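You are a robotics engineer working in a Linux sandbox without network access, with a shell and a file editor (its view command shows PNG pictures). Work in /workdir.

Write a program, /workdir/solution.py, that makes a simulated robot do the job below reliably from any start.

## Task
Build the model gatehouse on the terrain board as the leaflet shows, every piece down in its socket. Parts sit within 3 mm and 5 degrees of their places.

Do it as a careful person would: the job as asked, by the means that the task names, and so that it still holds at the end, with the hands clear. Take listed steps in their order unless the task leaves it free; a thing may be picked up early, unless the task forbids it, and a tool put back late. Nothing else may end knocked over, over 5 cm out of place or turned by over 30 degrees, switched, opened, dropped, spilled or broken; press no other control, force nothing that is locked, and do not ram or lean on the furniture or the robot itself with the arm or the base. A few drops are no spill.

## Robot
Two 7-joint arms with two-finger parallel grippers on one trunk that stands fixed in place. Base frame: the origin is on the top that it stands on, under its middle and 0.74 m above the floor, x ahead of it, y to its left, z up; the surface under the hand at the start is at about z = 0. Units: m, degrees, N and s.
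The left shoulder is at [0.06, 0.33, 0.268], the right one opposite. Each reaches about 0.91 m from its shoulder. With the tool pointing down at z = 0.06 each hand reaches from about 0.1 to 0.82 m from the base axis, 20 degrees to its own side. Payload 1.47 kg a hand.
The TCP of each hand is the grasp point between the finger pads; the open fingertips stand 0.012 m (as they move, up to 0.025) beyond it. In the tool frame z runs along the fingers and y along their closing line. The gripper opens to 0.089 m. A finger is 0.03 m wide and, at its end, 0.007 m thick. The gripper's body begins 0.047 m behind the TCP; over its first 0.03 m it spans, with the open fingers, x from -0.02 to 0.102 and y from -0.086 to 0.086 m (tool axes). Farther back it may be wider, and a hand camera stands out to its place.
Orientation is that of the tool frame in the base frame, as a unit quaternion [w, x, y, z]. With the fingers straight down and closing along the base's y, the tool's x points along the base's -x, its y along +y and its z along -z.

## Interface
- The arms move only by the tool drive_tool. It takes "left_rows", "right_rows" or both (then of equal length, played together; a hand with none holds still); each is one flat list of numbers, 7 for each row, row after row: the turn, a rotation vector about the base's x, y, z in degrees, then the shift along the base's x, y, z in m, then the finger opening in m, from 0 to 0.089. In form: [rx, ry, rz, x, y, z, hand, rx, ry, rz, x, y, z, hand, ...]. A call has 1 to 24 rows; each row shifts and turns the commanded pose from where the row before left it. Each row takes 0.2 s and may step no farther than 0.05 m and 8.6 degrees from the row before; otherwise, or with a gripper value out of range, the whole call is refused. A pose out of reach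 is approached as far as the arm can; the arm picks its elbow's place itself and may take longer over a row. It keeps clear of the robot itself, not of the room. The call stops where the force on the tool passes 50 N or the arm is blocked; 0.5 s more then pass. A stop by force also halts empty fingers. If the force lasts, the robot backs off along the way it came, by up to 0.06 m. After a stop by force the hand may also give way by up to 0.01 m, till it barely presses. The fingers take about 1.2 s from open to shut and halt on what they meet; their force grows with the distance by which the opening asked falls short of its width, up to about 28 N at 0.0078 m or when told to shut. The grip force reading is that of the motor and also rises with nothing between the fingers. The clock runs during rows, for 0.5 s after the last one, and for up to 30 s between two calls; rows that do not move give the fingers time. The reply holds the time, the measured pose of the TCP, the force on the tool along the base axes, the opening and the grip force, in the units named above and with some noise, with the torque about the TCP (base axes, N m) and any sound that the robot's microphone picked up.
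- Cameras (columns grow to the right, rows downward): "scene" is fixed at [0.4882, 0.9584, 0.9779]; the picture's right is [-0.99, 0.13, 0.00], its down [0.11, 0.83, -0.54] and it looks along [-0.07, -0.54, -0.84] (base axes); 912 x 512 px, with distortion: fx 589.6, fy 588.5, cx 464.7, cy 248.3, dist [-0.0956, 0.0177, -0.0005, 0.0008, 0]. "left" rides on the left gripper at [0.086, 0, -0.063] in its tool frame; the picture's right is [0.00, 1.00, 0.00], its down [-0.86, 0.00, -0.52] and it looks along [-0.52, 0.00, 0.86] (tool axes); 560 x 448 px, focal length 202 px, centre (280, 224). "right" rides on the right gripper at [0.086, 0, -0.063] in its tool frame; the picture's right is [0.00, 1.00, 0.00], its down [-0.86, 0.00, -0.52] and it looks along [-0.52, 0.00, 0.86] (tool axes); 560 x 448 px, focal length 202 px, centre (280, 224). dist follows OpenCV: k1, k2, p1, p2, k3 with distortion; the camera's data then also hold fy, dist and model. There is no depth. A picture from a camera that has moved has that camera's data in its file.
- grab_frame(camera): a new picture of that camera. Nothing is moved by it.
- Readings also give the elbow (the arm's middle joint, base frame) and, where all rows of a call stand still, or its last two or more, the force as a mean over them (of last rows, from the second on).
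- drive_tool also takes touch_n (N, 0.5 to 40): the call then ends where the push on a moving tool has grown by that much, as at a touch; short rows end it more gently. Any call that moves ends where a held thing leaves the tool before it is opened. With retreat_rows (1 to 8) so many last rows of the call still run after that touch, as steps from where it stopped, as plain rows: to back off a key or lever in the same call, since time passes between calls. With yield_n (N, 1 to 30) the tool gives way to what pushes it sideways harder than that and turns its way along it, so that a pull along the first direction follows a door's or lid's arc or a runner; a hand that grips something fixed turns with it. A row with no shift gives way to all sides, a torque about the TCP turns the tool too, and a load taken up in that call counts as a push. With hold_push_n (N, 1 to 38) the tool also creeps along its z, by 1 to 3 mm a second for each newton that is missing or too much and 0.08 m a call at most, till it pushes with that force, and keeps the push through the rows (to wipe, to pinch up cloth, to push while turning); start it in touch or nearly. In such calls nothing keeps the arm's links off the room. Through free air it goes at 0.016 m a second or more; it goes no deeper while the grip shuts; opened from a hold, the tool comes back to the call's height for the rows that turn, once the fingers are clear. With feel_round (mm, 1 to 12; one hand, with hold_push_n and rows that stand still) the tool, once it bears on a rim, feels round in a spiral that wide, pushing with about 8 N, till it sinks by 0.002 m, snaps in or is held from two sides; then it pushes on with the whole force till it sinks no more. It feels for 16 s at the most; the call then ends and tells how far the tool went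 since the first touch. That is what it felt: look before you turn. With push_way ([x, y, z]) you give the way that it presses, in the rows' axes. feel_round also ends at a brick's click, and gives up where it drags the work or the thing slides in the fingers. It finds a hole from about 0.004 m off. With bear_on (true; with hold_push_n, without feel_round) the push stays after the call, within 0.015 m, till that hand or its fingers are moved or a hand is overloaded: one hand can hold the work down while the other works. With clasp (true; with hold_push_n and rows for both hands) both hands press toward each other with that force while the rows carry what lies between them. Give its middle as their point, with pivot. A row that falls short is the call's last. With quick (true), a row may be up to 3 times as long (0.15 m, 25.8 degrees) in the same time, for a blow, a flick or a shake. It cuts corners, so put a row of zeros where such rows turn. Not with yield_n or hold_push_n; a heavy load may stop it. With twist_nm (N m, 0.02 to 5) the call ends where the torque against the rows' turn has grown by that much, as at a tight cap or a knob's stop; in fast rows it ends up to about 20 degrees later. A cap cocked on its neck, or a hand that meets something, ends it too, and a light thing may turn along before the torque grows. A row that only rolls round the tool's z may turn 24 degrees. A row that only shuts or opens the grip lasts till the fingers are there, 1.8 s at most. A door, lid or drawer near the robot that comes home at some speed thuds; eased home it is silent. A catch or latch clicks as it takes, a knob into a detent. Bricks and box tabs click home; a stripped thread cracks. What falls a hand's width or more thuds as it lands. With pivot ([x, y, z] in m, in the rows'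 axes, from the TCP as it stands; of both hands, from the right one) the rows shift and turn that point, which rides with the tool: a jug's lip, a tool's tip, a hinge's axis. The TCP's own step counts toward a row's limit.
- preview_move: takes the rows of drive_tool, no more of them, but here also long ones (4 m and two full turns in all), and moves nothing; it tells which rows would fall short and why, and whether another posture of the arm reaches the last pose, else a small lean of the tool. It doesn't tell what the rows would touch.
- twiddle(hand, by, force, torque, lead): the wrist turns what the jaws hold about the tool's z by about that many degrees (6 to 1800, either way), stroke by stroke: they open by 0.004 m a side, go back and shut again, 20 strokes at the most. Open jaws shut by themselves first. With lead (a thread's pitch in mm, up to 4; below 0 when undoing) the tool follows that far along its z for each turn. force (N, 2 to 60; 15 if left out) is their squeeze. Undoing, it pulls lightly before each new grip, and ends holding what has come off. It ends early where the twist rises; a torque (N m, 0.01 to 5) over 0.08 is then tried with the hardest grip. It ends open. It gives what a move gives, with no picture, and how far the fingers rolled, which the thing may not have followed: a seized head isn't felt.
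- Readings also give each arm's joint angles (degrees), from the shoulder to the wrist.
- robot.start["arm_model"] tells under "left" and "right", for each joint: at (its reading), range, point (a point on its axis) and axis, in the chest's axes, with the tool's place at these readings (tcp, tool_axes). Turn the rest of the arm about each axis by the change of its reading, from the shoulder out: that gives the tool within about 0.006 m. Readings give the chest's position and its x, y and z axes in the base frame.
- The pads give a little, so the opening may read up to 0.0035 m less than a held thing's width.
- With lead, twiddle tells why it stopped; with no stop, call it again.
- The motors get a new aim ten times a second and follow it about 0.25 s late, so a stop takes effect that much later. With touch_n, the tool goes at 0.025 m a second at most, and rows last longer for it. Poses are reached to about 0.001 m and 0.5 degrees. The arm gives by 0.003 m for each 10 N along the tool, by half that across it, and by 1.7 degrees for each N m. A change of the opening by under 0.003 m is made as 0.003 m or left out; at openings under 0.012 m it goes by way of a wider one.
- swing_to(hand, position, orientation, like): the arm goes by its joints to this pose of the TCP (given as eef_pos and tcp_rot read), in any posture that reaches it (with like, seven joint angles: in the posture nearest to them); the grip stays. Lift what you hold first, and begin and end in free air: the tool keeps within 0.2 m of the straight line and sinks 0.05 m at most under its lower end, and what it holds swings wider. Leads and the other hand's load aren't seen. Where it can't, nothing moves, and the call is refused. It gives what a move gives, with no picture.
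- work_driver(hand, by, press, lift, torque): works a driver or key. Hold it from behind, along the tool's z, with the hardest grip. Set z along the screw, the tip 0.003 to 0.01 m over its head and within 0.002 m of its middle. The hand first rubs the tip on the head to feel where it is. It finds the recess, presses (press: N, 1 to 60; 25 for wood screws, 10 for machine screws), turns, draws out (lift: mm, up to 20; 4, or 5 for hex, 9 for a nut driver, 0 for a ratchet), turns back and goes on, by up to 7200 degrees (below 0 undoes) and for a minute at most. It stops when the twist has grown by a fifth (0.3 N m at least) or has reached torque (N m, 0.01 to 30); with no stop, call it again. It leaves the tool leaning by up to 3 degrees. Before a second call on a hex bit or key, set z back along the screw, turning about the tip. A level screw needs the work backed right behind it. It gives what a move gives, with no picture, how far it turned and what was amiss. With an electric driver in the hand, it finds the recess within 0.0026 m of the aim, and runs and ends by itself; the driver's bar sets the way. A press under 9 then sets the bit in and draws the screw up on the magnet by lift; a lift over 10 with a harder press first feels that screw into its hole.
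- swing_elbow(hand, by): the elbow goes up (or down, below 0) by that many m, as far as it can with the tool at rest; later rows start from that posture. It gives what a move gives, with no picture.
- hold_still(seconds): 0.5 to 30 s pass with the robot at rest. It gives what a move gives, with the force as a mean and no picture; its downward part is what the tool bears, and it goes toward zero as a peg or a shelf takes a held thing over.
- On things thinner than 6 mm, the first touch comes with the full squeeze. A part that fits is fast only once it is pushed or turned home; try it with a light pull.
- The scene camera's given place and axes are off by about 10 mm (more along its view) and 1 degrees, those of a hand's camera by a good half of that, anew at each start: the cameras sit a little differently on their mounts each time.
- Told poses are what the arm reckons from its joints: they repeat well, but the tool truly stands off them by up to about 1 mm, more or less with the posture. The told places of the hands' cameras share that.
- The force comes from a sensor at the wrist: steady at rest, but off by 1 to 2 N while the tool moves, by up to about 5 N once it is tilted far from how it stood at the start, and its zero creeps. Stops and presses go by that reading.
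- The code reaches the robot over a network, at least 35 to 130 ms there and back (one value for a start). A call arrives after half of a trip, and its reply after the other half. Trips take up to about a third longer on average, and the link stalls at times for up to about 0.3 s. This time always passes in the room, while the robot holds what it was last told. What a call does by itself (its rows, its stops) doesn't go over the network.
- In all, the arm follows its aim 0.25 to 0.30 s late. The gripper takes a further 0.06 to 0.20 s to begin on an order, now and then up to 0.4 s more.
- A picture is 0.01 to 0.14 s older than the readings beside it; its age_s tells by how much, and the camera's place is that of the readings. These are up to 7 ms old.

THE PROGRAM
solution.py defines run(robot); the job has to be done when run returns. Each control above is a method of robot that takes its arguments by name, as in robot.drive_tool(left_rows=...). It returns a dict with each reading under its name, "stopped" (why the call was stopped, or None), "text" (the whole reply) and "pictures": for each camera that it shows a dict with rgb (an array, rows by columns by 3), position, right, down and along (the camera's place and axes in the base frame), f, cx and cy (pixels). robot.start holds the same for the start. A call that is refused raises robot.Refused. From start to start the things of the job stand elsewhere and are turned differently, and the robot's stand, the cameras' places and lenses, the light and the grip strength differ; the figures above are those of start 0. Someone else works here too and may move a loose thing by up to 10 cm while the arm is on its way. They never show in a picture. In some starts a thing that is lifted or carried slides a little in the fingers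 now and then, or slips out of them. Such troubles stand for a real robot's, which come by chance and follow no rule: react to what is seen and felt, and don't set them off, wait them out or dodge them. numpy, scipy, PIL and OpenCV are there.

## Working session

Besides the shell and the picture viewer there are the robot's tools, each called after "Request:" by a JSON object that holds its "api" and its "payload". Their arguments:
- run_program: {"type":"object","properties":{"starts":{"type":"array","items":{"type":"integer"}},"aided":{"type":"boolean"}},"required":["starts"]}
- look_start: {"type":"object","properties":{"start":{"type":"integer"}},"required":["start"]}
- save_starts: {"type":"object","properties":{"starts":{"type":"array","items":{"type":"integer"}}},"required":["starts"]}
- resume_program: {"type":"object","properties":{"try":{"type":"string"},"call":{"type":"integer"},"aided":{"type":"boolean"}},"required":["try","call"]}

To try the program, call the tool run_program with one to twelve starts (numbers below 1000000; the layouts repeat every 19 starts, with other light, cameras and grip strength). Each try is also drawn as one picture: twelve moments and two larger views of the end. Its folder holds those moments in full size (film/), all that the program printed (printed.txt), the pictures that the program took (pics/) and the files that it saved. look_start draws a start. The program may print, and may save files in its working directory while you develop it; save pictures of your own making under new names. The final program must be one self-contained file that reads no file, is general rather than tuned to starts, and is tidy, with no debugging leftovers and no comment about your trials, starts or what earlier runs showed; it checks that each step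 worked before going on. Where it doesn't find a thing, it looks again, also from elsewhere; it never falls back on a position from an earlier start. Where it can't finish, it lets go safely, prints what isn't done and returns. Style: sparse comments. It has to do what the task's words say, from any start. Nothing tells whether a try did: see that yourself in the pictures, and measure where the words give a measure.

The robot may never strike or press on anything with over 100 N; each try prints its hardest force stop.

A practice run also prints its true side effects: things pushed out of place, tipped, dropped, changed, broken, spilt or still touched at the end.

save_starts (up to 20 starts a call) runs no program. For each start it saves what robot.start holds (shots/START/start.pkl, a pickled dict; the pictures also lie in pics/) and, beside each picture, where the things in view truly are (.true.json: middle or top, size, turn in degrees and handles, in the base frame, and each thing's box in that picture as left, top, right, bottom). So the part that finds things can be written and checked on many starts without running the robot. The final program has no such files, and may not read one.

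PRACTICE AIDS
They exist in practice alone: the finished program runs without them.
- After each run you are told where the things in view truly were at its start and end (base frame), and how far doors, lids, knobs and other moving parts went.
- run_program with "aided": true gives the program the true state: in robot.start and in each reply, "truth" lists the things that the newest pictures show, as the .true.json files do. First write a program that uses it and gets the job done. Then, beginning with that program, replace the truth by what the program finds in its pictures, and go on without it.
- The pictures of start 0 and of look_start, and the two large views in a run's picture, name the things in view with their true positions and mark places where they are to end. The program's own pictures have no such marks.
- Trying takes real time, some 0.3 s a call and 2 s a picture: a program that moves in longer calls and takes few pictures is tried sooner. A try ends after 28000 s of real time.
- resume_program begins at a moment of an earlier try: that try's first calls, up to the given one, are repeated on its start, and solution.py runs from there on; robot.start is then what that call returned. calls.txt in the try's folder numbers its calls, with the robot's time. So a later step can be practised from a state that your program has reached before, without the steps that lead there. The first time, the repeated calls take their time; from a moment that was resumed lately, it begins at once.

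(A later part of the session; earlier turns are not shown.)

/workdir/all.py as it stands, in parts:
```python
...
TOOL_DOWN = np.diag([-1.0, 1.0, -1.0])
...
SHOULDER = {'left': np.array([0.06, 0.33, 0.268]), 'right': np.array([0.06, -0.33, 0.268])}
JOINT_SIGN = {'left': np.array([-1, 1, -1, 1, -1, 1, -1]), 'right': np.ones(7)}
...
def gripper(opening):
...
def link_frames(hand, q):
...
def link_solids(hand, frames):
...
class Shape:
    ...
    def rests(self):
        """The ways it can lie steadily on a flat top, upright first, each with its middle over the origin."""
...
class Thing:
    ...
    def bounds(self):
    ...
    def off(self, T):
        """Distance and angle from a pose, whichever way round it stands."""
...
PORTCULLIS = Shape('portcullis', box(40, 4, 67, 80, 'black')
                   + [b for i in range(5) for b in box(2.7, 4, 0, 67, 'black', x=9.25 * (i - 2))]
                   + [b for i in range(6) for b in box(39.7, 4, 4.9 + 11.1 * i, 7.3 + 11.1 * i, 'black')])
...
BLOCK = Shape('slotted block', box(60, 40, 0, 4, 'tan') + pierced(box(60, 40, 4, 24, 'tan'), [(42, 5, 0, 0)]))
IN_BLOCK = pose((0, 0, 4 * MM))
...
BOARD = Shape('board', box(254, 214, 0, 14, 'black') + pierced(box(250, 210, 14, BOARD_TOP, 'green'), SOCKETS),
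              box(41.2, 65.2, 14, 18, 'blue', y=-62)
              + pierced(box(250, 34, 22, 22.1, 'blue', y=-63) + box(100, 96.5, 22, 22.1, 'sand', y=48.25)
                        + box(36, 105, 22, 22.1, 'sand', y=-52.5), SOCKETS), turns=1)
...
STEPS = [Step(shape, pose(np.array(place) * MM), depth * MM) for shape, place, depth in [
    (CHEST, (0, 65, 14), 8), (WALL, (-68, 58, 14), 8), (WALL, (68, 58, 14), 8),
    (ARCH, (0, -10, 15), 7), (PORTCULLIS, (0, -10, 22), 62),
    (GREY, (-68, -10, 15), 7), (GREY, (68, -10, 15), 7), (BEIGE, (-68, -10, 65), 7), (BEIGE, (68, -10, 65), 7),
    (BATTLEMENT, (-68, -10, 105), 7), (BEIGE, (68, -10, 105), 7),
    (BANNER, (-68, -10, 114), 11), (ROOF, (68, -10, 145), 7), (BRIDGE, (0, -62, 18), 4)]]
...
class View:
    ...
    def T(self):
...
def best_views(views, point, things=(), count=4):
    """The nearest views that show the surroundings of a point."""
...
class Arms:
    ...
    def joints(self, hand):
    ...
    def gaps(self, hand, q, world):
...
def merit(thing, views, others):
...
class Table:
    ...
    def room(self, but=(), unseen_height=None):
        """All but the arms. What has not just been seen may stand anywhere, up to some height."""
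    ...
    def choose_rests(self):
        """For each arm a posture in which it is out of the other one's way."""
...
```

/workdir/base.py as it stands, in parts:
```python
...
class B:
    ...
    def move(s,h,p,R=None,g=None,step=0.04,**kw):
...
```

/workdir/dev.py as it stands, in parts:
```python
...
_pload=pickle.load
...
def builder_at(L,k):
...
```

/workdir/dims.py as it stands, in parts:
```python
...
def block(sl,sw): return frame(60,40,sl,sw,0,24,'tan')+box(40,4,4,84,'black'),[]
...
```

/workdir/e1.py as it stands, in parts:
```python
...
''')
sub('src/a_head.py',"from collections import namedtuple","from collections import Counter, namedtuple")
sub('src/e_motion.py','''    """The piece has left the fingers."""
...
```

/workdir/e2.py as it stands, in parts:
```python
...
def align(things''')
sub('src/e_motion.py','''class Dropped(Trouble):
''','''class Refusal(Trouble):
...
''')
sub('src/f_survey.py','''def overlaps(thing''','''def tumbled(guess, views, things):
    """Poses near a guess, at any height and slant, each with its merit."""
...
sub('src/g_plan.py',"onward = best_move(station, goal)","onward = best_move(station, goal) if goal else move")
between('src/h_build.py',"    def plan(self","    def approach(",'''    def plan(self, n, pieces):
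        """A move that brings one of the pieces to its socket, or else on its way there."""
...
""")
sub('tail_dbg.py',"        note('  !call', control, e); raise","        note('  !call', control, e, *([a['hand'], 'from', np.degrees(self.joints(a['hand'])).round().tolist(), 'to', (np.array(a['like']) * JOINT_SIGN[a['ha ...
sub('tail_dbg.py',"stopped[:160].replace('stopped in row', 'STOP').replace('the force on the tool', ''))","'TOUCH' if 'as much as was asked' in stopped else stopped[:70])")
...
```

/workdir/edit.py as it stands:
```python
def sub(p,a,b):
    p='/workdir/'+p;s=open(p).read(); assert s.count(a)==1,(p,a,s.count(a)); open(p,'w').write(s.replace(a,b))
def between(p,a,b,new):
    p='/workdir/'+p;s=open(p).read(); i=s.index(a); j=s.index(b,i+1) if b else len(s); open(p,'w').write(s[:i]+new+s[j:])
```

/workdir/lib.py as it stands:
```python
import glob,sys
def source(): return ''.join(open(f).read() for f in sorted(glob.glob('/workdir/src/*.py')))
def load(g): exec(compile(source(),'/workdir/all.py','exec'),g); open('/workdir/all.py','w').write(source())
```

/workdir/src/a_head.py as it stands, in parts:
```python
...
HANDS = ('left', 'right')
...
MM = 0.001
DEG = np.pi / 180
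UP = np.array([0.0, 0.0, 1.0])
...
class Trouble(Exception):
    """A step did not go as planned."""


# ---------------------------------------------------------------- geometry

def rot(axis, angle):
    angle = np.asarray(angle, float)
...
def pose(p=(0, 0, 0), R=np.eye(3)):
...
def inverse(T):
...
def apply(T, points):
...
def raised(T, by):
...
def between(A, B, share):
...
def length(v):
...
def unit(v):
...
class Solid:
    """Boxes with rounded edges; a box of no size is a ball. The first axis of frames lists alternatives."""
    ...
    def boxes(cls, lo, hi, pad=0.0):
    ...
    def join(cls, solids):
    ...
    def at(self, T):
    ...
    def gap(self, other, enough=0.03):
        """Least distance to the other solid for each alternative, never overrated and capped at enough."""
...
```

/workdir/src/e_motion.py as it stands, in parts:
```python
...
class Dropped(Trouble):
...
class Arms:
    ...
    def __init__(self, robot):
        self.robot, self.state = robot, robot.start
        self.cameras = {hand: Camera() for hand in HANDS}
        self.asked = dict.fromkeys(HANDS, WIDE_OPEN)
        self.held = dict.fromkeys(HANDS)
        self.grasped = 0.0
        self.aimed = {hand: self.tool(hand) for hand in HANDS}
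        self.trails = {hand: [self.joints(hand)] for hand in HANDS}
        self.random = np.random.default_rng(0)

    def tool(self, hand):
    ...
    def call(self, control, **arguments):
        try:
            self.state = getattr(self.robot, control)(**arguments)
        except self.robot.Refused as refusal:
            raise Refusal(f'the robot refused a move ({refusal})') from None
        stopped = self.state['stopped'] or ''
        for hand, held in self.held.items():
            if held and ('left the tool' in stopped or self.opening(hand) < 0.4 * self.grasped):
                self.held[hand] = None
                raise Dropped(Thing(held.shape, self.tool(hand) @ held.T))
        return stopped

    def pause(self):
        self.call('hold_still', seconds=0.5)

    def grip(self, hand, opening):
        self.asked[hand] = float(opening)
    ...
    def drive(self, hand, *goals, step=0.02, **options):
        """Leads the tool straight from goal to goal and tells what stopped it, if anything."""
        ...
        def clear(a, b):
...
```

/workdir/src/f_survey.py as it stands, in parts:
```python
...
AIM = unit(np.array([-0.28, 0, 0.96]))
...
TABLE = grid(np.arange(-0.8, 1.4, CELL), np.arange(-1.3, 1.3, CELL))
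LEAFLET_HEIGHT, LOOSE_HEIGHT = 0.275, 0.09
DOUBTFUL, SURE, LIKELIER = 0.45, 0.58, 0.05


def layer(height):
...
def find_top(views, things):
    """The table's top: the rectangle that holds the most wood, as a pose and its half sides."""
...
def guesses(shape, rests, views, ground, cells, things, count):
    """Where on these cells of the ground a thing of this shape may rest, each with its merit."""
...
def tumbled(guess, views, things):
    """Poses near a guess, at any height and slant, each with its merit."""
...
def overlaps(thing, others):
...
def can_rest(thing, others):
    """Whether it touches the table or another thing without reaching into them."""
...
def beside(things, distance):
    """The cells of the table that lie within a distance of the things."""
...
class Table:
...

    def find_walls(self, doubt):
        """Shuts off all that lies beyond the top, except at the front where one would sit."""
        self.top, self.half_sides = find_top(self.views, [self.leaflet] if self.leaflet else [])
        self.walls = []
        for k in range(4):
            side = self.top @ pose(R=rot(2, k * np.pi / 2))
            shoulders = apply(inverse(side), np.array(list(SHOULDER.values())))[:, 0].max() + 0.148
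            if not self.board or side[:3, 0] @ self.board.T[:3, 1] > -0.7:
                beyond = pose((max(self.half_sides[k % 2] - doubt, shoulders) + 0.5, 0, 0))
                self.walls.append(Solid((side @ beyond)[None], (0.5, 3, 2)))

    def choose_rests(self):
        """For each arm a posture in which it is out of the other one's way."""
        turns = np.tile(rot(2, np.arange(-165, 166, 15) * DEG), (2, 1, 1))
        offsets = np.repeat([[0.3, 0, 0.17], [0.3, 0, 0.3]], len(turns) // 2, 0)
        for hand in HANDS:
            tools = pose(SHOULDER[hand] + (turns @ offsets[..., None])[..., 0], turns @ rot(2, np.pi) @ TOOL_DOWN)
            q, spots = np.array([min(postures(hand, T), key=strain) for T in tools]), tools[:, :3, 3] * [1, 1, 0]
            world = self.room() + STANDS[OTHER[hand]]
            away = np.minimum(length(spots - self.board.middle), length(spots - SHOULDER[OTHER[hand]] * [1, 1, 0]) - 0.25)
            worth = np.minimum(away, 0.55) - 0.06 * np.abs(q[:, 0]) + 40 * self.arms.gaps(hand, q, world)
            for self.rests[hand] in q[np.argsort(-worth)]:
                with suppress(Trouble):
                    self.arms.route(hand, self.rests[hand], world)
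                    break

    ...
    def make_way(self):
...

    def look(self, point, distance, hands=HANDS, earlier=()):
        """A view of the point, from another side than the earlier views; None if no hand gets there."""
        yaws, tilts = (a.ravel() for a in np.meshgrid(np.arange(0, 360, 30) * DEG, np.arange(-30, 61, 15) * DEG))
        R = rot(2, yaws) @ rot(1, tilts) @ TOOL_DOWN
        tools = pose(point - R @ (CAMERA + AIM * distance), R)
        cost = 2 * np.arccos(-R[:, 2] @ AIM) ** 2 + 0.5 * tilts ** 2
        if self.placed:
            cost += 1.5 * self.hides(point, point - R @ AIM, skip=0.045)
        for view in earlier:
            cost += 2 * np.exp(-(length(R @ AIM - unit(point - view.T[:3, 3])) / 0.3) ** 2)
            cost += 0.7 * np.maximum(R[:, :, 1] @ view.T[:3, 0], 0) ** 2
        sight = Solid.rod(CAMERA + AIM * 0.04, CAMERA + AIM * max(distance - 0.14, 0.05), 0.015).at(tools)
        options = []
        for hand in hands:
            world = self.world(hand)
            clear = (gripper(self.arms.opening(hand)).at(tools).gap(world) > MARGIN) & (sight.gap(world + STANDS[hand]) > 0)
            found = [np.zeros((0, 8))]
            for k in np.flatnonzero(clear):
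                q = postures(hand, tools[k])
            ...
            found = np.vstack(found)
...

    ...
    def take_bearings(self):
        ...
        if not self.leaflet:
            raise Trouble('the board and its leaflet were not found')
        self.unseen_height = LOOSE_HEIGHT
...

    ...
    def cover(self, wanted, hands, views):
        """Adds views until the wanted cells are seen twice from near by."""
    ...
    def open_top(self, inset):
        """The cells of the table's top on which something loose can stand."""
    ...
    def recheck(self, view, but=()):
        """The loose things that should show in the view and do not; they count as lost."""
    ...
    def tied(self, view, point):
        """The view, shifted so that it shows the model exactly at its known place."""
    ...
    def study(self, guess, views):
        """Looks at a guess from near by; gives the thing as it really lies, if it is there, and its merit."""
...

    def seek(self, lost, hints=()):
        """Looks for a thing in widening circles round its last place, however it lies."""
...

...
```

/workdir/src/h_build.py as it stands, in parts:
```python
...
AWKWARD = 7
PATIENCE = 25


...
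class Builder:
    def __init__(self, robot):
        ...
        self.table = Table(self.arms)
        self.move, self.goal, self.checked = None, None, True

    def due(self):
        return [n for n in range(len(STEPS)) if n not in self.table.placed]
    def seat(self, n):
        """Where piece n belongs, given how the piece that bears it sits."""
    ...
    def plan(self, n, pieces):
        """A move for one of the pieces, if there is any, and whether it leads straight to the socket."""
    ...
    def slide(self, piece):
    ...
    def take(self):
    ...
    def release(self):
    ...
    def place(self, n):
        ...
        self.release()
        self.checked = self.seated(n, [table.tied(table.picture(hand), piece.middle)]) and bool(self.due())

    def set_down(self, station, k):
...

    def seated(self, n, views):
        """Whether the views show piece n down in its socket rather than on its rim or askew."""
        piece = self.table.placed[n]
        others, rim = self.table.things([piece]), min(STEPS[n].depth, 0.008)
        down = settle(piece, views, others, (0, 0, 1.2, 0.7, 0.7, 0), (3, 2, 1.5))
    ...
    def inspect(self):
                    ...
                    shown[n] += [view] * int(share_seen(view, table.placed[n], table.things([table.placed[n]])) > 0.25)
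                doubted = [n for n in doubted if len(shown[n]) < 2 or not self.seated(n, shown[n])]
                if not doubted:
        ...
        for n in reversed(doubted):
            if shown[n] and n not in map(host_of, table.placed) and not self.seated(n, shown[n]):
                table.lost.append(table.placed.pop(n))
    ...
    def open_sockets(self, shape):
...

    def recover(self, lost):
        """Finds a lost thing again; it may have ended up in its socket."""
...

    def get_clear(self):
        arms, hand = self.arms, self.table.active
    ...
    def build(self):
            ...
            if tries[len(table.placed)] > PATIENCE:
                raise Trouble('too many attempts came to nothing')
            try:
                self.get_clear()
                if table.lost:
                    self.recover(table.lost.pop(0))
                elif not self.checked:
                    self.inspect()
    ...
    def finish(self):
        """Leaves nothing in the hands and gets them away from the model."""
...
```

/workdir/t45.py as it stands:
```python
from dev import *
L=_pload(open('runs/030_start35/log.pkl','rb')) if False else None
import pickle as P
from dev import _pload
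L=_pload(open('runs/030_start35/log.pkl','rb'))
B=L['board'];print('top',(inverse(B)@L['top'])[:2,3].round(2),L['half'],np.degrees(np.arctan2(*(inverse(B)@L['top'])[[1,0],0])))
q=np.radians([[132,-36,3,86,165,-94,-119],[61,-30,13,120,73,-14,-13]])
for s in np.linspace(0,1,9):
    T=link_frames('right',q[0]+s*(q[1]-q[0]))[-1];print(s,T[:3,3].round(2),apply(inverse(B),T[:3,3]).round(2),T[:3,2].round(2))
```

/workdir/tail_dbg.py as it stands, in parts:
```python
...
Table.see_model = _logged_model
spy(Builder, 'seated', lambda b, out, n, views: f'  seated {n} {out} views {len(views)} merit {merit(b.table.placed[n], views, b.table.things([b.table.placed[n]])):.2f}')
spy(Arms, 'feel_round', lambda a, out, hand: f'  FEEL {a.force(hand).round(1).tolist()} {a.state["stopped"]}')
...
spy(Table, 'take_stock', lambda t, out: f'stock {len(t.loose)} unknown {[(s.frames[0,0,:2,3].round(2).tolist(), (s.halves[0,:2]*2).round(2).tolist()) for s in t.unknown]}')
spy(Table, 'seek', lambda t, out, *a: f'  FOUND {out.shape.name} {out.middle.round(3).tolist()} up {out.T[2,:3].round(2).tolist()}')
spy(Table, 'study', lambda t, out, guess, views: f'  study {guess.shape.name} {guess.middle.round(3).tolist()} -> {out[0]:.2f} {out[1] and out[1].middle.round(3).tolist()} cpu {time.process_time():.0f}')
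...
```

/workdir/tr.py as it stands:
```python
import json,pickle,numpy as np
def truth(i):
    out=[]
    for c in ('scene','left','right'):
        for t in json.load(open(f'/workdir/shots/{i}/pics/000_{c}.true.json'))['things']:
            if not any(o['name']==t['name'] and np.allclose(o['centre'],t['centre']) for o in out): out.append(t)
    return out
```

```bash
cd /workdir && export OMP_NUM_THREADS=1 && cp -r src src_bak_0040 && python3 - <<'E'
from edit import *
sub('src/a_head.py','''    """A step did not go as planned."""
''','''    """A step did not go as planned."""


class Stuck(Exception):
    """The work cannot go on."""
''')
sub('src/e_motion.py','''        self.grasped = 0.0
''','''        self.grasped, self.knocks = 0.0, 0
''')
sub('src/e_motion.py','''                raise Dropped(Thing(held.shape, self.tool(hand) @ held.T))
        return stopped
''','''                raise Dropped(Thing(held.shape, self.tool(hand) @ held.T))
        if 'force' in stopped and 'touch_n' not in arguments:
            self.knocks += 1
            if self.knocks > 3:
                raise Stuck('the arm keeps meeting something')
        return stopped
''')
between('src/f_survey.py','''    def find_walls(self, doubt):''','''    def choose_rests''','''    def find_walls(self, doubt):
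        """Shuts off all beyond the top, except at the front where one would sit, and the shelf's height at the back."""
        self.top, self.half_sides = find_top(self.views, [self.leaflet] if self.leaflet else [])
        self.walls = []
        for k in range(4):
            side = self.top @ pose(R=rot(2, k * np.pi / 2))
            shoulders = apply(inverse(side), np.array(list(SHOULDER.values())))[:, 0].max() + 0.148
            edge = side @ pose((max(self.half_sides[k % 2] - doubt, shoulders), 0, 0))
            backward = side[:3, 0] @ self.board.T[:3, 1] if self.board else 0
            if backward > -0.7:
                self.walls.append(Solid.boxes((0, -3, -2), (1, 3, 2)).at(edge))
            if backward > 0.7:
                self.walls.append(Solid.boxes((-1.5, -3, 0), (1.5, 3, 1)).at(edge @ pose((0, 0, 0.6), rot(1, 30 * DEG))))

''')
sub('src/f_survey.py','''    def look(self, point, distance, hands=HANDS, earlier=()):
        """A view of the point, from another side than the earlier views; None if no hand gets there."""''','''    def look(self, point, distance, hands=HANDS, earlier=(), way=-UP):
        """A view of the point, about along a way but unlike the earlier views; None if no hand gets there."""''')
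sub('src/f_survey.py','''2 * np.arccos(-R[:, 2] @ AIM) ** 2''','''2 * np.arccos(R @ AIM @ way) ** 2''')
sub('src/f_survey.py','''            raise Trouble('the board and its leaflet were not found')''','''            raise Stuck('the board and its leaflet were not found')''')
sub('src/f_survey.py','''DOUBTFUL, SURE, LIKELIER = 0.45, 0.58, 0.05
''','''DOUBTFUL, SURE, LIKELIER = 0.45, 0.58, 0.05
RADII = (0.05, 0.14, 0.25, 0.45, 0.8)
''')
between('src/f_survey.py','''    def seek(self, lost, hints=()):''',None,'''    def seek(self, lost, hints, radii):
        """Looks for a thing in widening circles round its last place, however it lies. A doubtful find is the last resort."""
        shape, distance, ground = lost.shape, length(TABLE - lost.middle * [1, 1, 0]), self.ground()
        top = (self.open_top(0) | beside([self.board], 0.01)) & ~beside(self.placed.values(), -0.005)
        views, hints, best = [], [lost, *(Thing(shape, T) for T in hints)], (DOUBTFUL, None)
        for radius in radii:
            known = len(views)
            for view in self.cover(top & (distance < radius) & ~beside(self.loose, -0.005), HANDS, views)[known:]:
                self.recheck(view)
            things = self.things([self.board])
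            cells = top & (distance < radius + 0.12) & ~beside(self.loose, -0.005)
            options = [option for option in guesses(shape, shape.rests, views, ground, cells, things, 6)
                       if not overlaps(option[1], things)]
            for hint in hints:
                if near := best_views(views, hint.middle, things, 3):
                    options += [option for option in tumbled(hint, near, things) if can_rest(option[1], self.things())]
            options = [(worth - self.doubt(guess, lost), guess) for worth, guess in options]
            for _ in range(2):
                worth, guess = max(options, key=lambda option: option[0], default=(0, None))
                if worth < 0.25:
                    break
                worth, thing = self.study(guess, views)
                best = max(best, (worth - self.doubt(guess, lost), thing), key=lambda option: option[0])
                if best[0] > SURE:
                    return best[1]
                options = [option for option in options if length(option[1].middle - guess.middle) > 0.03]
                hints = [hint for hint in hints if length(hint.middle - guess.middle) > 0.03]
                top &= length(TABLE - guess.middle * [1, 1, 0]) > 0.02
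        return best[1] if radii == RADII else None

    def doubt(self, find, lost):
        """A find has to fit all the better if it is far off, or where something else stood all along."""
        return 0.1 * (length((find.middle - lost.middle)[:2]) > 0.25) + 0.1 * bool(self.unknown_at(find.middle))

    def unknown_at(self, point):
        return [solid for solid in self.unknown if solid.gap(Solid(pose([point]), 0.0)) < 0]

    def regain(self, lost, thing):
        self.unknown = [solid for solid in self.unknown if solid not in self.unknown_at(thing.middle)]
        self.lost.remove(lost)
        self.loose.append(thing)
''')
sub('src/h_build.py','PATIENCE = 25\n','PATIENCE = 30\nCIRCLES = (2, 3, 5, 5)\n')
sub('src/h_build.py','''        self.move, self.goal, self.checked = None, None, True
''','''        self.move, self.goal, self.checked = None, None, True
        self.searches = Counter()
''')
sub('src/h_build.py','''self.checked = self.seated(n, [table''','''self.checked = self.seated(n, piece, [table''')
sub('src/h_build.py','''    def seated(self, n, views):
        """Whether the views show piece n down in its socket rather than on its rim or askew."""
        piece = self.table.placed[n]
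''','''    def seated(self, n, piece, views):
        """Whether the views show the piece down in socket n rather than on its rim or askew."""
''')
sub('src/h_build.py','''len(shown[n]) < 2 or not self.seated(n, shown[n])]''','''len(shown[n]) < 2 or not self.seated(n, table.placed[n], shown[n])]''')
sub('src/h_build.py','''table.placed) and not self.seated(n, shown[n]):''','''table.placed) and not self.seated(n, table.placed[n], shown[n]):''')
between('src/h_build.py','''    def recover(self, lost):''','''    def get_clear''','''    def in_slot(self, n):
        """The piece, if it has dropped into its deep slot. That only shows at a slant to its face."""
        table, piece = self.table, Thing(STEPS[n].shape, self.seat(n))
        middle, face = piece.middle, piece.T[:3, 1]
        views = [table.tied(view, middle) for side in (-1, 1) if (view := table.look(middle, 0.22, way=unit(side * face - UP)))
                 and abs(unit(middle - view.T[:3, 3]) @ face) > 0.35]
        piece.T = self.seat(n)
        return piece if views and self.seated(n, piece, views) else None

    def recover(self, lost):
        """Looks for a lost thing, farther afield each time. It may have ended up in its socket."""
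        table, sockets, thing = self.table, self.open_sockets(lost.shape), None
        if self.searches[lost] == len(CIRCLES):
            raise Stuck(f'a {lost.shape.name} was not found')
        radii = RADII[:CIRCLES[self.searches[lost]]]
        self.searches[lost] += 1
        hints = [self.seat(n) for n in sockets]
        if lost.shape is PORTCULLIS:
            thing = sockets and lost.off(hints[0])[0] < 0.2 and self.in_slot(sockets[0])
            hints += [block.T @ IN_BLOCK for block in table.loose if block.shape is BLOCK]
        if thing := thing or table.seek(lost, [T for T in hints if lost.off(T)[0] > 0.01], radii):
            table.regain(lost, thing)
            for n in sockets:
                if np.less(thing.off(self.seat(n)), (2.5 * MM, 4 * DEG)).all():
                    table.loose.remove(thing)
                    table.placed[n] = Thing(thing.shape, self.seat(n))

    def fetch(self, n):
        """Takes a piece to socket n, unless something that lies on the board has to be cleared away first."""
        table, shape = self.table, STEPS[n].shape
        over_board = Solid.boxes(BOARD.lo.min(0) + 0.01 * UP, BOARD.hi.max(0) + 0.2 * UP).at(table.board.T)
        pieces = sorted((thing for thing in table.loose if thing.bounds.gap(over_board) < 0), key=lambda thing: thing.middle[2])[-1:]
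        if pieces:
            self.searches.clear()
        pieces = pieces or [thing for thing in table.loose if thing.shape is shape]
        if not pieces:
            if all(thing.shape is not shape for thing in table.lost):
                table.lost.append(Thing(shape, self.seat(n)))
            return self.recover(next(thing for thing in table.lost if thing.shape is shape))
        self.move, straight = self.plan(n, pieces)
        if not self.move:
            return self.slide(pieces[0])
        self.take()
        if straight:
            self.place(n)
        else:
            self.set_down(self.move.target, self.move.leave)

''')
sub('src/h_build.py','''                raise Trouble('too many attempts came to nothing')
            try:
                self.get_clear()
                if table.lost:
                    self.recover(table.lost.pop(0))
''','''                raise Stuck('too many attempts came to nothing')
            try:
                self.get_clear()
                lost = min(table.lost, key=lambda thing: self.searches[thing], default=None)
                if lost and self.searches[lost] < 1 + self.checked:
                    self.recover(lost)
''')
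between('src/h_build.py','''        with suppress(Trouble):
            self.get_clear()''',None,'''        with suppress(Trouble, Stuck):
            self.get_clear()
        with suppress(Trouble, Stuck):
            if hand and arms.held[hand]:
                arms.drive(hand, raised(arms.tool(hand), -arms.tool(hand)[2, 3]), step=0.004, touch_n=3)
                self.release()
        with suppress(Stuck):
            for _ in range(3):
                with suppress(Trouble):
                    self.table.make_way()


def run(robot):
    builder = Builder(robot)
    try:
        builder.build()
    except (Trouble, Stuck) as reason:
        print(f'Giving up: {reason}.')
    builder.finish()
    if builder.due():
        print('Not in place:', ', '.join(STEPS[n].shape.name for n in builder.due()) + '.')
    else:
        print('All pieces are in their sockets.' if builder.checked else 'All pieces are set, but the last check failed.')
''')
E
sed -n '/def recover/,$p' src/h_build.py | head -120
```

```text
    def recover(self, lost):
        """Looks for a lost thing, farther afield each time. It may have ended up in its socket."""
        table, sockets, thing = self.table, self.open_sockets(lost.shape), None
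        if self.searches[lost] == len(CIRCLES):
            raise Stuck(f'a {lost.shape.name} was not found')
        radii = RADII[:CIRCLES[self.searches[lost]]]
        self.searches[lost] += 1
        hints = [self.seat(n) for n in sockets]
        if lost.shape is PORTCULLIS:
            thing = sockets and lost.off(hints[0])[0] < 0.2 and self.in_slot(sockets[0])
            hints += [block.T @ IN_BLOCK for block in table.loose if block.shape is BLOCK]
        if thing := thing or table.seek(lost, [T for T in hints if lost.off(T)[0] > 0.01], radii):
            table.regain(lost, thing)
            for n in sockets:
                if np.less(thing.off(self.seat(n)), (2.5 * MM, 4 * DEG)).all():
                    table.loose.remove(thing)
                    table.placed[n] = Thing(thing.shape, self.seat(n))

    def fetch(self, n):
        """Takes a piece to socket n, unless something that lies on the board has to be cleared away first."""
        table, shape = self.table, STEPS[n].shape
        over_board = Solid.boxes(BOARD.lo.min(0) + 0.01 * UP, BOARD.hi.max(0) + 0.2 * UP).at(table.board.T)
        pieces = sorted((thing for thing in table.loose if thing.bounds.gap(over_board) < 0), key=lambda thing: thing.middle[2])[-1:]
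        if pieces:
            self.searches.clear()
        pieces = pieces or [thing for thing in table.loose if thing.shape is shape]
        if not pieces:
            if all(thing.shape is not shape for thing in table.lost):
                table.lost.append(Thing(shape, self.seat(n)))
            return self.recover(next(thing for thing in table.lost if thing.shape is shape))
        self.move, straight = self.plan(n, pieces)
        if not self.move:
            return self.slide(pieces[0])
        self.take()
        if straight:
            self.place(n)
        else:
            self.set_down(self.move.target, self.move.leave)

    def get_clear(self):
        arms, hand = self.arms, self.table.active
        if self.move and hand == self.move.hand:
            self.withdraw()
            if arms.held[hand]:
                self.put_aside()
            if arms.asked[hand] == 0:
                arms.grip(hand, arms.grasped)
        self.move = self.goal = None

    def build(self):
        table, tries = self.table, Counter()
        table.survey()
        while self.due() or not self.checked:
            tries[len(table.placed)] += 1
            if tries[len(table.placed)] > PATIENCE:
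                raise Stuck('too many attempts came to nothing')
            try:
                self.get_clear()
                lost = min(table.lost, key=lambda thing: self.searches[thing], default=None)
                if lost and self.searches[lost] < 1 + self.checked:
                    self.recover(lost)
                elif not self.checked:
                    self.inspect()
                else:
                    self.fetch(self.due()[0])
            except Trouble as trouble:
                print(f'Trouble: {trouble}.')
                self.checked = False
                if isinstance(trouble, Dropped):
                    table.lost.append(trouble.piece)
                elif self.goal is not None:
                    table.bad_tools.append(self.goal)

    def finish(self):
        """Leaves nothing in the hands and gets them away from the model."""
        arms, hand = self.arms, self.table.active
        with suppress(Trouble, Stuck):
            self.get_clear()
        with suppress(Trouble, Stuck):
            if hand and arms.held[hand]:
                arms.drive(hand, raised(arms.tool(hand), -arms.tool(hand)[2, 3]), step=0.004, touch_n=3)
                self.release()
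        with suppress(Stuck):
            for _ in range(3):
                with suppress(Trouble):
                    self.table.make_way()


def run(robot):
    builder = Builder(robot)
    try:
        builder.build()
    except (Trouble, Stuck) as reason:
        print(f'Giving up: {reason}.')
    builder.finish()
    if builder.due():
        print('Not in place:', ', '.join(STEPS[n].shape.name for n in builder.due()) + '.')
    else:
        print('All pieces are in their sockets.' if builder.checked else 'All pieces are set, but the last check failed.')
```

```bash
cd /workdir && export OMP_NUM_THREADS=1 && python3 - <<'E'
from edit import *
sub('tail_dbg.py',"lambda b, out, n, views: f'  seated {n} {out} views {len(views)} merit {merit(b.table.placed[n], views, b.table.things([b.table.placed[n]])):.2f}')","lambda b, out, n, p, views: f'  seated {n} {out} views {len(views)} merit {merit(p, views, b.table.things([p])):.2f}')")
sub('tail_dbg.py',"lambda t, out, *a: f'  FOUND {out.shape.name} {out.middle.round(3).tolist()} up {out.T[2,:3].round(2).tolist()}')","lambda t, out, lost, h, radii: f'  FOUND {out.shape.name} {out.middle.round(3).tolist()} up {out.T[2,:3].round(2).tolist()}' if out else f'  NOTFOUND {lost.shape.name} {radii[-1]}')\nspy(Builder, 'in_slot', lambda b, out, n: f'  INSLOT {bool(out)}')")
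E
timeout 570 python3 t18.py 0 3 5 6 10 11 12 16 18 15 2>&1
```

```text
0 ches:l2.1 curt:l0.9 curt:r1.5 gate:l1.3 port:l3.9 grey:l1.8 grey:l2.0 beig:l0.8 beig:l0.9 batt:l1.0 beig:r1.1 bann:l3.1/30 roof:l1.8/-15 brid:l3.0 41
3 ches:r3.1/15 curt:l1.2 curt:l1.0 gate:l1.0 port:l4.0 grey:l1.9 grey:r2.2 beig:r1.0 beig:l1.3 batt:l1.1 beig:r1.7/-15 bann:l3.2/15 roof:r3.0/-30 brid:r5.3 57
5 ches:l2.1 curt:l1.1 curt:l0.9 gate:l1.6/-15 port:l4.5 grey:l2.7 grey:r2.1 beig:l1.8/-15 beig:l1.3/-15 batt:l1.3/-15 beig:l2.0/-30 bann:l2.9/15 roof:l1.5 brid:l10.7 67
6 ches:r1.8 curt:r0.8 curt:r1.0 gate:l1.4 port:l5.3/15 grey:l2.0 grey:l2.6/-15 beig:l0.8 beig:l0.9 batt:l0.9 beig:l1.4/-15 bann:r3.0/30 roof:r1.4 brid:r2.9 51
10 ches:l2.9 curt:l0.8 curt:r1.4 gate:r1.0 port:r4.0 grey:r1.9 grey:l2.8/-15 beig:l0.9 beig:l0.8 batt:l1.0 beig:r1.9/-15 bann:r3.1/30 roof:r2.0 brid:r7.5> brid:l4.2 75
11 ches:l2.4/15 curt:r2.3/15 curt:r4.1/45 gate:r2.2/-30 port:r4.1 grey:r1.9 grey:l2.1 beig:l0.8 beig:l1.7/30 batt:l0.9 beig:r2.0/30 bann:r3.0/15 roof:r1.3 brid:r2.7/-15 46
12 ches:r2.0 curt:r1.0 curt:l2.2/-15 gate:l1.3/15 port:l4.4 grey:l1.9 grey:l1.9 beig:r1.2 beig:r1.4/-15 batt:r1.0 beig:l2.3/-30 bann:l3.3/30 roof:r1.7 brid:r2.8/-15 69
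16 ches:r1.8 curt:r0.9 curt:l1.7 gate:l1.0 port:l3.9 grey:l1.8 grey:l2.0 beig:l0.8 beig:l0.9 batt:l1.1 beig:l0.9 bann:l2.8/15 roof:r2.1/-15 brid:l3.9 32
18 ches:r4.8/-30 curt:r1.2/-15 curt:l1.3 gate:l1.0 port:l3.9 grey:l2.0 grey:l2.3/-15 beig:l0.8 beig:l0.8 batt:l1.1 beig:r1.1 bann:l3.7/45 roof:r1.7 brid:r3.4/-15 41
15 ? curt:r1.2 curt:l1.3 gate:l1.4/-15 port:l4.3 grey:l2.9 grey:r3.5/15 beig:r1.0/-15 beig:r0.9 batt:r1.3/15 beig:l1.2 bann:l4.1/-30 roof:l1.4 brid:r3.8 55
```

```bash
cd /workdir && export OMP_NUM_THREADS=1 && cp src/f_survey.py /tmp/f.py && sed -i 's/if backward > 0.7:/if backward > 7:/' src/f_survey.py && timeout 570 python3 t18.py 3 5 10 16 2>&1; cp /tmp/f.py src/f_survey.py; grep -n "backward >" src/f_survey.py
```

```text
3 ches:r3.1/15 curt:l1.2 curt:l0.9 gate:l1.0 port:l4.0 grey:l1.8 grey:l1.9 beig:l0.9 beig:l0.9 batt:l1.1 beig:l1.7/-30 bann:l2.9/15 roof:l1.9/-15 brid:l3.4 57
5 ches:l2.1 curt:l1.1 curt:l0.9 gate:l1.6/-15 port:l4.5 grey:l2.7 grey:r2.1 beig:l1.8/-15 beig:l1.3/-15 batt:l1.3/-15 beig:l2.0/-30 bann:l2.9/15 roof:l1.5 brid:l10.7 63
10 ches:r3.1/-15 curt:r1.0 curt:l1.3/-15 gate:l1.1 port:l4.0 grey:l1.9 grey:l2.5/-15 beig:l0.9 beig:l1.1 batt:l1.0 beig:r1.9/-15 bann:r3.1/30 roof:r2.0 brid:r7.4> brid:l4.0 68
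16 ches:r1.8 curt:r0.9 curt:l1.7 gate:l1.0 port:l3.9 grey:l1.8 grey:l2.0 beig:l0.8 beig:l0.8 batt:l1.1 beig:l0.9 bann:l2.8/15 roof:r2.1/-15 brid:r4.9 30
233:            if backward > -0.7:
235:            if backward > 0.7:
```

```bash
cd /workdir && export OMP_NUM_THREADS=1 && cat > t48.py <<'E'
from dev import *
from dev import _pload
import glob
seen=set()
for d in sorted(glob.glob('runs/0[123]*_start*'),reverse=True):
    i=int(d.split('start')[1])%19
    if i in seen or not glob.glob(d+'/log.pkl'): continue
    L=_pload(open(d+'/log.pkl','rb'))
    if L.get('top') is None or len(L['shots'])<100 or not L.get('rests'): continue
    seen.add(i)
    for s in L['shots'][:2]:
        if s['picture']['rgb'].ndim<3: s['picture']['rgb']=cv2.imdecode(s['picture']['rgb'],1)
    k=next(k for k,s in enumerate(L['shots']) if s['world'] and s['world']['loose'])
    b=builder_at(L,k);t=b.table;t.loose=[];b.arms.state=L['shots'][0]['state'];old=dict(t.rests);t.rests={}
    can=[w for w in t.walls if w.halves[0,0]>1]
    t.choose_rests();out=[]
    for h in HANDS:
        a,c=(link_frames(h,q)[-1][:3,3] for q in (old[h],t.rests[h]))
        g=[round(float(b.arms.gaps(h,q[None],w)[0]),3) for q,w in ((b.arms.joints(h),can[0]),(old[h],can[0]),(t.rests[h],t.room()))]
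        out.append(f'{h[0]} {g} '+('same' if length(a-c)<.01 else f'{a.round(2)}->{c.round(2)} board {length((a-t.board.middle)[:2]):.2f}->{length((c-t.board.middle)[:2]):.2f}'))
    used=min(float(b.arms.gaps(s['name'],(np.radians(s['state'][s['name']+'_joint angles'])*JOINT_SIGN[s['name']])[None],can[0])[0]) for s in L['shots'][8:])
    print(i,d[5:],len(can),*out,'used',round(used,3),flush=True)
E
timeout 570 python3 t48.py
```

```text
18 030_start37 1 l [0.026, 0.026, 0.026] same r [0.026, 0.026, 0.026] same used 0.016
16 030_start35 1 l [0.026, 0.026, 0.026] same r [0.026, -0.164, 0.026] [ 0.36 -0.33  0.57]->[ 0.27 -0.12  0.44] board 0.50->0.29 used 0.016
8 030_start27 1 l [0.026, 0.026, 0.026] same r [0.026, 0.026, 0.026] same used 0.013
6 030_start25 1 l [0.026, 0.026, 0.026] same r [0.026, 0.026, 0.026] same used 0.023
3 030_start22 1 l [0.026, 0.026, 0.026] [-0.02  0.62  0.44]->[0.06 0.63 0.44] board 0.57->0.54 r [0.026, -0.051, 0.026] [ 0.36 -0.33  0.44]->[ 0.27 -0.12  0.44] board 0.50->0.29 used -0.012
0 030_start19 1 l [0.026, 0.026, 0.026] same r [0.026, -0.157, 0.015] [ 0.35 -0.25  0.57]->[-0.15 -0.12  0.44] board 0.56->0.70 used 0.026
17 025_start17 1 l [0.026, 0.026, 0.026] same r [0.026, 0.026, 0.026] same used 0.026
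5 023_start5 1 l [0.026, 0.026, 0.026] same r [0.026, 0.026, 0.026] same used 0.026
4 019_start4 1 l [0.026, 0.026, 0.026] same r [0.026, 0.026, 0.026] same used 0.025
15 019_start15 1 l [0.026, 0.026, 0.026] same r [0.026, 0.026, 0.026] same used 0.02
14 019_start14 1 l [0.026, 0.026, 0.026] same r [0.026, 0.026, 0.026] same used 0.023
13 019_start13 1 l [0.026, 0.026, 0.026] same r [0.026, 0.026, 0.026] same used 0.014
9 017_start9 1 l [0.026, 0.026, 0.026] same r [0.026, 0.026, 0.026] same used 0.025
7 017_start7 1 l [0.026, -0.161, 0.009] [0.35 0.25 0.57]->[0.14 0.04 0.44] board 0.56->0.44 r [0.026, 0.026, 0.026] same used 0.012
1 017_start1 1 l [0.026, 0.026, 0.026] same r [0.026, -0.052, 0.026] [ 0.36 -0.33  0.44]->[ 0.27 -0.12  0.44] board 0.50->0.29 used 0.026
2 015_start2 1 l [0.026, 0.026, 0.026] same r [0.026, 0.026, 0.026] same used 0.011
12 015_start12 1 l [0.026, 0.026, 0.026] same r [0.026, 0.026, 0.026] same used 0.016
11 015_start11 1 l [-0.012, -0.067, -0.028] [0.36 0.33 0.44]->[-0.02  0.04  0.44] board 0.39->0.52 r [0.026, 0.026, 0.026] same used 0.016
10 015_start10 1 l [0.026, 0.026, 0.026] same r [0.026, -0.051, 0.026] [ 0.36 -0.33  0.44]->[ 0.27 -0.12  0.44] board 0.44->0.21 used 0.018
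```

```bash
cd /workdir && export OMP_NUM_THREADS=1 && python3 - <<'E'
from edit import *
sub('src/f_survey.py','pose((0, 0, 0.6), rot(1, 30 * DEG))','pose((0, 0, 0.63), rot(1, 30 * DEG))')
sub('src/f_survey.py','''        turns = np.tile(rot(2, np.arange(-165, 166, 15) * DEG), (2, 1, 1))
        offsets = np.repeat([[0.3, 0, 0.17], [0.3, 0, 0.3]], len(turns) // 2, 0)
        for hand in HANDS:
            tools = pose(SHOULDER[hand] + (turns @ offsets[..., None])[..., 0], turns @ rot(2, np.pi) @ TOOL_DOWN)
''','''        turns = pose(R=rot(2, np.arange(-165, 166, 15) * DEG))
        places = np.vstack([turns @ pose((0.3, 0, height), rot(2, np.pi) @ TOOL_DOWN) for height in (0.17, 0.3, 0.07)])
        for hand in HANDS:
            tools = pose(SHOULDER[hand]) @ places
''')
E
sed -n '/def choose_rests/,/def inset/p' src/f_survey.py; timeout 570 python3 t48.py
```

```text
    def choose_rests(self):
        """For each arm a posture in which it is out of the other one's way."""
        turns = pose(R=rot(2, np.arange(-165, 166, 15) * DEG))
        places = np.vstack([turns @ pose((0.3, 0, height), rot(2, np.pi) @ TOOL_DOWN) for height in (0.17, 0.3, 0.07)])
        for hand in HANDS:
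            tools = pose(SHOULDER[hand]) @ places
            q, spots = np.array([min(postures(hand, T), key=strain) for T in tools]), tools[:, :3, 3] * [1, 1, 0]
            world = self.room() + STANDS[OTHER[hand]]
            away = np.minimum(length(spots - self.board.middle), length(spots - SHOULDER[OTHER[hand]] * [1, 1, 0]) - 0.25)
            worth = np.minimum(away, 0.55) - 0.06 * np.abs(q[:, 0]) + 40 * self.arms.gaps(hand, q, world)
            for self.rests[hand] in q[np.argsort(-worth)]:
                with suppress(Trouble):
                    self.arms.route(hand, self.rests[hand], world)
                    break

    def inset(self, points):
18 030_start37 1 l [0.026, 0.026, 0.026] same r [0.026, 0.026, 0.026] same used 0.016
16 030_start35 1 l [0.026, 0.026, 0.026] same r [0.026, -0.138, 0.026] [ 0.36 -0.33  0.57]->[ 0.32 -0.18  0.44] board 0.50->0.35 used 0.016
8 030_start27 1 l [0.026, 0.026, 0.026] same r [0.026, 0.026, 0.026] same used 0.013
6 030_start25 1 l [0.026, 0.026, 0.026] same r [0.026, 0.026, 0.026] same used 0.023
3 030_start22 1 l [0.026, 0.026, 0.026] [-0.02  0.62  0.44]->[0.06 0.63 0.44] board 0.57->0.54 r [0.026, -0.025, 0.026] [ 0.36 -0.33  0.44]->[ 0.36 -0.33  0.34] board 0.50->0.50 used -0.012
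0 030_start19 1 l [0.026, 0.026, 0.026] same r [0.026, -0.131, 0.017] [ 0.35 -0.25  0.57]->[-0.15 -0.12  0.34] board 0.56->0.70 used 0.026
17 025_start17 1 l [0.026, 0.026, 0.026] same r [0.026, 0.026, 0.026] same used 0.026
5 023_start5 1 l [0.026, 0.026, 0.026] same r [0.026, 0.026, 0.026] same used 0.026
4 019_start4 1 l [0.026, 0.026, 0.026] same r [0.026, 0.026, 0.026] same used 0.025
15 019_start15 1 l [0.026, 0.026, 0.026] same r [0.026, 0.026, 0.026] same used 0.02
14 019_start14 1 l [0.026, 0.026, 0.026] same r [0.026, 0.026, 0.026] same used 0.023
13 019_start13 1 l [0.026, 0.026, 0.026] same r [0.026, 0.026, 0.026] same used 0.014
9 017_start9 1 l [0.026, 0.026, 0.026] same r [0.026, 0.026, 0.026] same used 0.025
7 017_start7 1 l [0.026, -0.135, 0.009] [0.35 0.25 0.57]->[0.14 0.04 0.44] board 0.56->0.44 r [0.026, 0.026, 0.026] same used 0.012
1 017_start1 1 l [0.026, 0.026, 0.026] same r [0.026, -0.026, 0.023] [ 0.36 -0.33  0.44]->[ 0.36 -0.33  0.34] board 0.50->0.50 used 0.026
2 015_start2 1 l [0.026, 0.026, 0.026] same r [0.026, 0.026, 0.026] same used 0.011
12 015_start12 1 l [0.026, 0.026, 0.026] same r [0.026, 0.026, 0.026] same used 0.016
11 015_start11 1 l [0.014, -0.041, -0.002] [0.36 0.33 0.44]->[0.35 0.25 0.34] board 0.39->0.32 r [0.026, 0.026, 0.026] same used 0.022
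10 015_start10 1 l [0.026, 0.026, 0.026] same r [0.026, -0.025, 0.026] [ 0.36 -0.33  0.44]->[ 0.36 -0.33  0.34] board 0.44->0.44 used 0.018
```

```bash
cd /workdir && export OMP_NUM_THREADS=1 && python3 t45.py; ls runs/030_start35 runs/030_start35/film; python3 - <<'E'
from dev import *
from dev import _pload
for d in ('030_start35','030_start19','017_start7','015_start11','030_start22'):
    L=_pload(open(f'runs/{d}/log.pkl','rb'));B=L['board'];top=L['top']
    for k in range(4):
        side=top@pose(R=rot(2,k*np.pi/2))
        if side[:3,0]@B[:3,1]>.7:
            E=side@pose((L['half'][k%2],0,0))
            print(d,'half',L['half'].round(2),'shoulders',[apply(inverse(E),SHOULDER[h])[:2].round(2).tolist() for h in HANDS],'rests',[apply(inverse(E),link_frames(h,L['rests'][h])[-1][:3,3]).round(2).tolist() for h in HANDS],'board',apply(inverse(E),B[:3,3])[:2].round(2), 'leaflet',apply(inverse(E),L['leaflet'][:3,3])[:2].round(2))
E
```

```text
top [-0.01  0.06] [0.755 0.45 ] -179.9026742986345
0.0 [-0.02 -0.18  0.58] [ 0.49 -0.    0.58] [-0.19  0.6  -0.78]
0.125 [ 0.02 -0.11  0.59] [ 0.41 -0.02  0.59] [ 0.02  0.76 -0.65]
0.25 [ 0.07 -0.06  0.61] [ 0.34 -0.02  0.61] [ 0.25  0.84 -0.49]
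0.375 [ 0.12 -0.02  0.63] [ 0.28 -0.01  0.63] [ 0.43  0.85 -0.3 ]
0.5 [0.17 0.   0.66] [0.23 0.   0.66] [ 0.54  0.83 -0.12]
0.625 [0.21 0.03 0.69] [0.19 0.01 0.69] [0.59 0.81 0.04]
0.75 [0.23 0.05 0.7 ] [0.15 0.02 0.7 ] [0.58 0.8  0.13]
0.875 [0.26 0.07 0.7 ] [0.12 0.02 0.7 ] [0.54 0.83 0.15]
1.0 [0.28 0.09 0.67] [0.09 0.02 0.67] [0.51 0.86 0.09]
runs/030_start35:
calls.txt
film
film.png
log.pkl
notes.txt
pics
printed.txt
solution.py

runs/030_start35/film:
00_0s.png
01_99s.png
02_269s.png
03_541s.png
04_932s.png
05_1428s.png
06_2183s.png
07_2827s.png
08_3477s.png
09_4058s.png
10_4987s.png
11_6007s.png
030_start35 half [0.75 0.45] shoulders [[-0.82, -0.08], [-0.35, -0.55]] rests [[-1.03, 0.13, 0.44], [-0.14, -0.33, 0.57]] board [-0.51 -0.01] leaflet [-0.23  0.04]
030_start19 half [0.76 0.46] shoulders [[-0.77, -0.23], [-0.31, -0.69]] rests [[-1.06, -0.15, 0.44], [-0.16, -0.43, 0.57]] board [-0.52 -0.  ] leaflet [-0.24 -0.01]
017_start7 half [0.45 0.75] shoulders [[-0.3, 0.69], [-0.77, 0.22]] rests [[-0.15, 0.43, 0.57], [-1.06, 0.14, 0.44]] board [-0.51 -0.  ] leaflet [-0.24  0.05]
015_start11 half [0.76 0.45] shoulders [[-0.15, 0.44], [-0.81, 0.44]] rests [[-0.15, 0.14, 0.44], [-1.02, 0.23, 0.44]] board [-0.51  0.  ] leaflet [-0.24 -0.07]
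030_start22 half [0.75 0.45] shoulders [[-0.82, -0.07], [-0.36, -0.54]] rests [[-1.08, 0.08, 0.44], [-0.14, -0.32, 0.44]] board [-0.52  0.  ] leaflet [-0.27  0.07]
```

View /workdir/runs/030_start35/film/09_4058s.png

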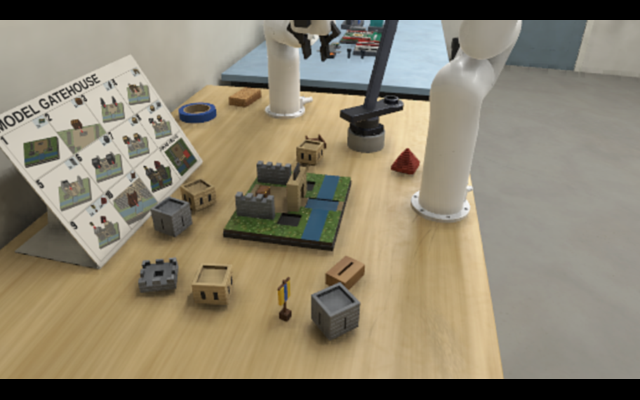

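```bash
cd /workdir && grep -n -B6 -m2 "swing stopped" runs/030_start35/notes.txt | cut -c1-250; grep -n "call swing_to" runs/030_start35/notes.txt | head -3 | cut -c1-300; cat runs/030_start35/printed.txt | head -20
```

```text
928-  picture 502 left
929-  no look at [-0.31, -0.09, 0.0]
930-  picture 503 right
931-  picture 504 left
932-  no look at [-0.25, -0.21, 0.0]
933-  picture 505 left
934:  swing stopped stopped (right hand): the arm was blocked; the commanded pose is now the measured one
--
949-  picture 518 right
950-  no look at [0.83, 0.04, 0.0]
951-  picture 519 right
952-  picture 520 right
953-  no look at [0.77, -0.1, 0.0]
954-  picture 521 right
955:  swing stopped stopped (right hand): the arm was blocked; the commanded pose is now the measured one
140:  !call swing_to the robot refused a move (it found no way there; nothing moved) right from [66.0, 3.0, -9.0, 115.0, 12.0, 50.0, 140.0] to [46.0, 3.0, 30.0, 154.0, 53.0, -28.0, 152.0] other [90.0, -30.0, 0.0, 110.0, -0.0, 100.0, -0.0]
1009:  !call swing_to the robot refused a move (it found no way there; nothing moved) right from [89.0, -39.0, 6.0, 109.0, -8.0, 90.0, -21.0] to [114.0, -66.0, 3.0, 114.0, -2.0, 93.0, 48.0] other [90.0, -29.0, 0.0, 109.0, 0.0, 100.0, -0.0]
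1012:  !call swing_to the robot refused a move (it found no way there; nothing moved) right from [132.0, -36.0, 3.0, 86.0, 165.0, -94.0, -119.0] to [61.0, -30.0, 13.0, 120.0, 73.0, -14.0, -13.0] other [90.0, -29.0, 0.0, 109.0, 0.0, 100.0, -0.0]
Trouble: the chest slipped out of the fingers.
Trouble: the curtain wall slipped out of the fingers.
Trouble: the curtain wall slipped out of the fingers.
Trouble: the gate arch slipped out of the fingers.
Trouble: the portcullis slipped out of the fingers.
Trouble: a portcullis was not found.
Trouble: a portcullis was not found.
Trouble: a portcullis was not found.
Trouble: a portcullis was not found.
Trouble: a portcullis was not found.
Trouble: a portcullis was not found.
Trouble: a portcullis was not found.
Trouble: a portcullis was not found.
Trouble: a portcullis was not found.
Trouble: a portcullis was not found.
Trouble: a portcullis was not found.
Trouble: the model cannot be looked at.
Trouble: the model cannot be looked at.
Trouble: the model cannot be looked at.
Giving up: too many attempts came to nothing.
```

```bash
cd /workdir && export OMP_NUM_THREADS=1 && sed -n 1000,1030p runs/030_start35/notes.txt | cut -c1-220; python3 - <<'E'
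from dev import *
from dev import _pload
L=_pload(open(f'runs/030_start35/log.pkl','rb'));B=L['board'];top=L['top']
for k in range(4):
    side=top@pose(R=rot(2,k*np.pi/2))
    if side[:3,0]@B[:3,1]>.7: E=side@pose((L['half'][k%2],0,0))
for k in range(545,len(L['shots'])):
    s=L['shots'][k];q=np.radians(s['state']['right_joint angles']);F=link_frames('right',q)
    S=Solid.join(link_solids('right',F)+[gripper(np.array(.089)).at(F[-1])]);p=apply(inverse(E),S.frames[0,:,:3,3]);r=S.pads+length(S.halves)
    hi=p[:,2]+r>.6
    if hi.any():
        j=np.argmax(np.where(hi,p[:,0]+r,-9));print(k,s['name'],round(s['state']['time_s']),p[j].round(2),r[j].round(2),'top',(p[:,2]+r).max().round(2))
E
```

```text
  picture 545 right
  no look at [-0.3, -0.09, 0.0]
  picture 546 left
  picture 547 left
  no look at [-0.25, -0.2, 0.0]
  picture 548 right
  no look at [-0.28, 0.0, 0.0]
  picture 549 right
  no look at [-0.36, -0.11, 0.0]
  !call swing_to the robot refused a move (it found no way there; nothing moved) right from [89.0, -39.0, 6.0, 109.0, -8.0, 90.0, -21.0] to [114.0, -66.0, 3.0, 114.0, -2.0, 93.0, 48.0] other [90.0, -29.0, 0.0, 109.0, 0.0
  picture 550 right
  no look at [0.71, 0.05, 0.0]
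  !call swing_to the robot refused a move (it found no way there; nothing moved) right from [132.0, -36.0, 3.0, 86.0, 165.0, -94.0, -119.0] to [61.0, -30.0, 13.0, 120.0, 73.0, -14.0, -13.0] other [90.0, -29.0, 0.0, 109.0
  swing stopped stopped (right hand): the force on the tool passed its limit at 62 N (the readings are from after the stop); the commanded pose is now the measured one
  no look at [0.24, -0.54, 0.0]
  swing stopped stopped (right hand): the force on the tool passed its limit at 63 N (the readings are from after the stop); the commanded pose is now the measured one
  swing stopped stopped (right hand): the force on the tool passed its limit at 74 N (the readings are from after the stop); the commanded pose is now the measured one
  swing stopped stopped (right hand): the force on the tool passed its limit at 88 N (the readings are from after the stop); the commanded pose is now the measured one
  swing stopped stopped (right hand): the force on the tool passed its limit at 65 N (the readings are from after the stop); the commanded pose is now the measured one
  no look at [0.53, -0.11, 0.0]
  no look at [0.7, -0.16, 0.0]
  swing stopped stopped (right hand): the force on the tool passed its limit at 74 N (the readings are from after the stop); the commanded pose is now the measured one
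  swing stopped stopped (right hand): the force on the tool passed its limit at 64 N (the readings are from after the stop); the commanded pose is now the measured one
  swing stopped stopped (right hand): the force on the tool passed its limit at 62 N (the readings are from after the stop); the commanded pose is now the measured one
  no look at [0.97, 0.52, 0.0]
  swing stopped stopped (right hand): the force on the tool passed its limit at 62 N (the readings are from after the stop); the commanded pose is now the measured one
  swing stopped stopped (right hand): the force on the tool passed its limit at 64 N (the readings are from after the stop); the commanded pose is now the measured one
  swing stopped stopped (right hand): the force on the tool passed its limit at 82 N (the readings are from after the stop); the commanded pose is now the measured one
  swing stopped stopped (right hand): the force on the tool passed its limit at 64 N (the readings are from after the stop); the commanded pose is now the measured one
  no look at [0.57, 0.86, 0.0]
  swing stopped stopped (right hand): the force on the tool passed its limit at 64 N (the readings are from after the stop); the commanded pose is now the measured one
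545 right 5581 [-0.42 -0.6   0.56] 0.04 top 0.6
546 left 5607 [-0.08 -0.27  0.65] 0.03 top 0.86
547 left 5610 [-0.08 -0.27  0.65] 0.03 top 0.86
548 right 5636 [-0.34 -0.55  0.56] 0.04 top 0.61
550 right 5691 [-0.32 -0.6   0.57] 0.05 top 0.64
```

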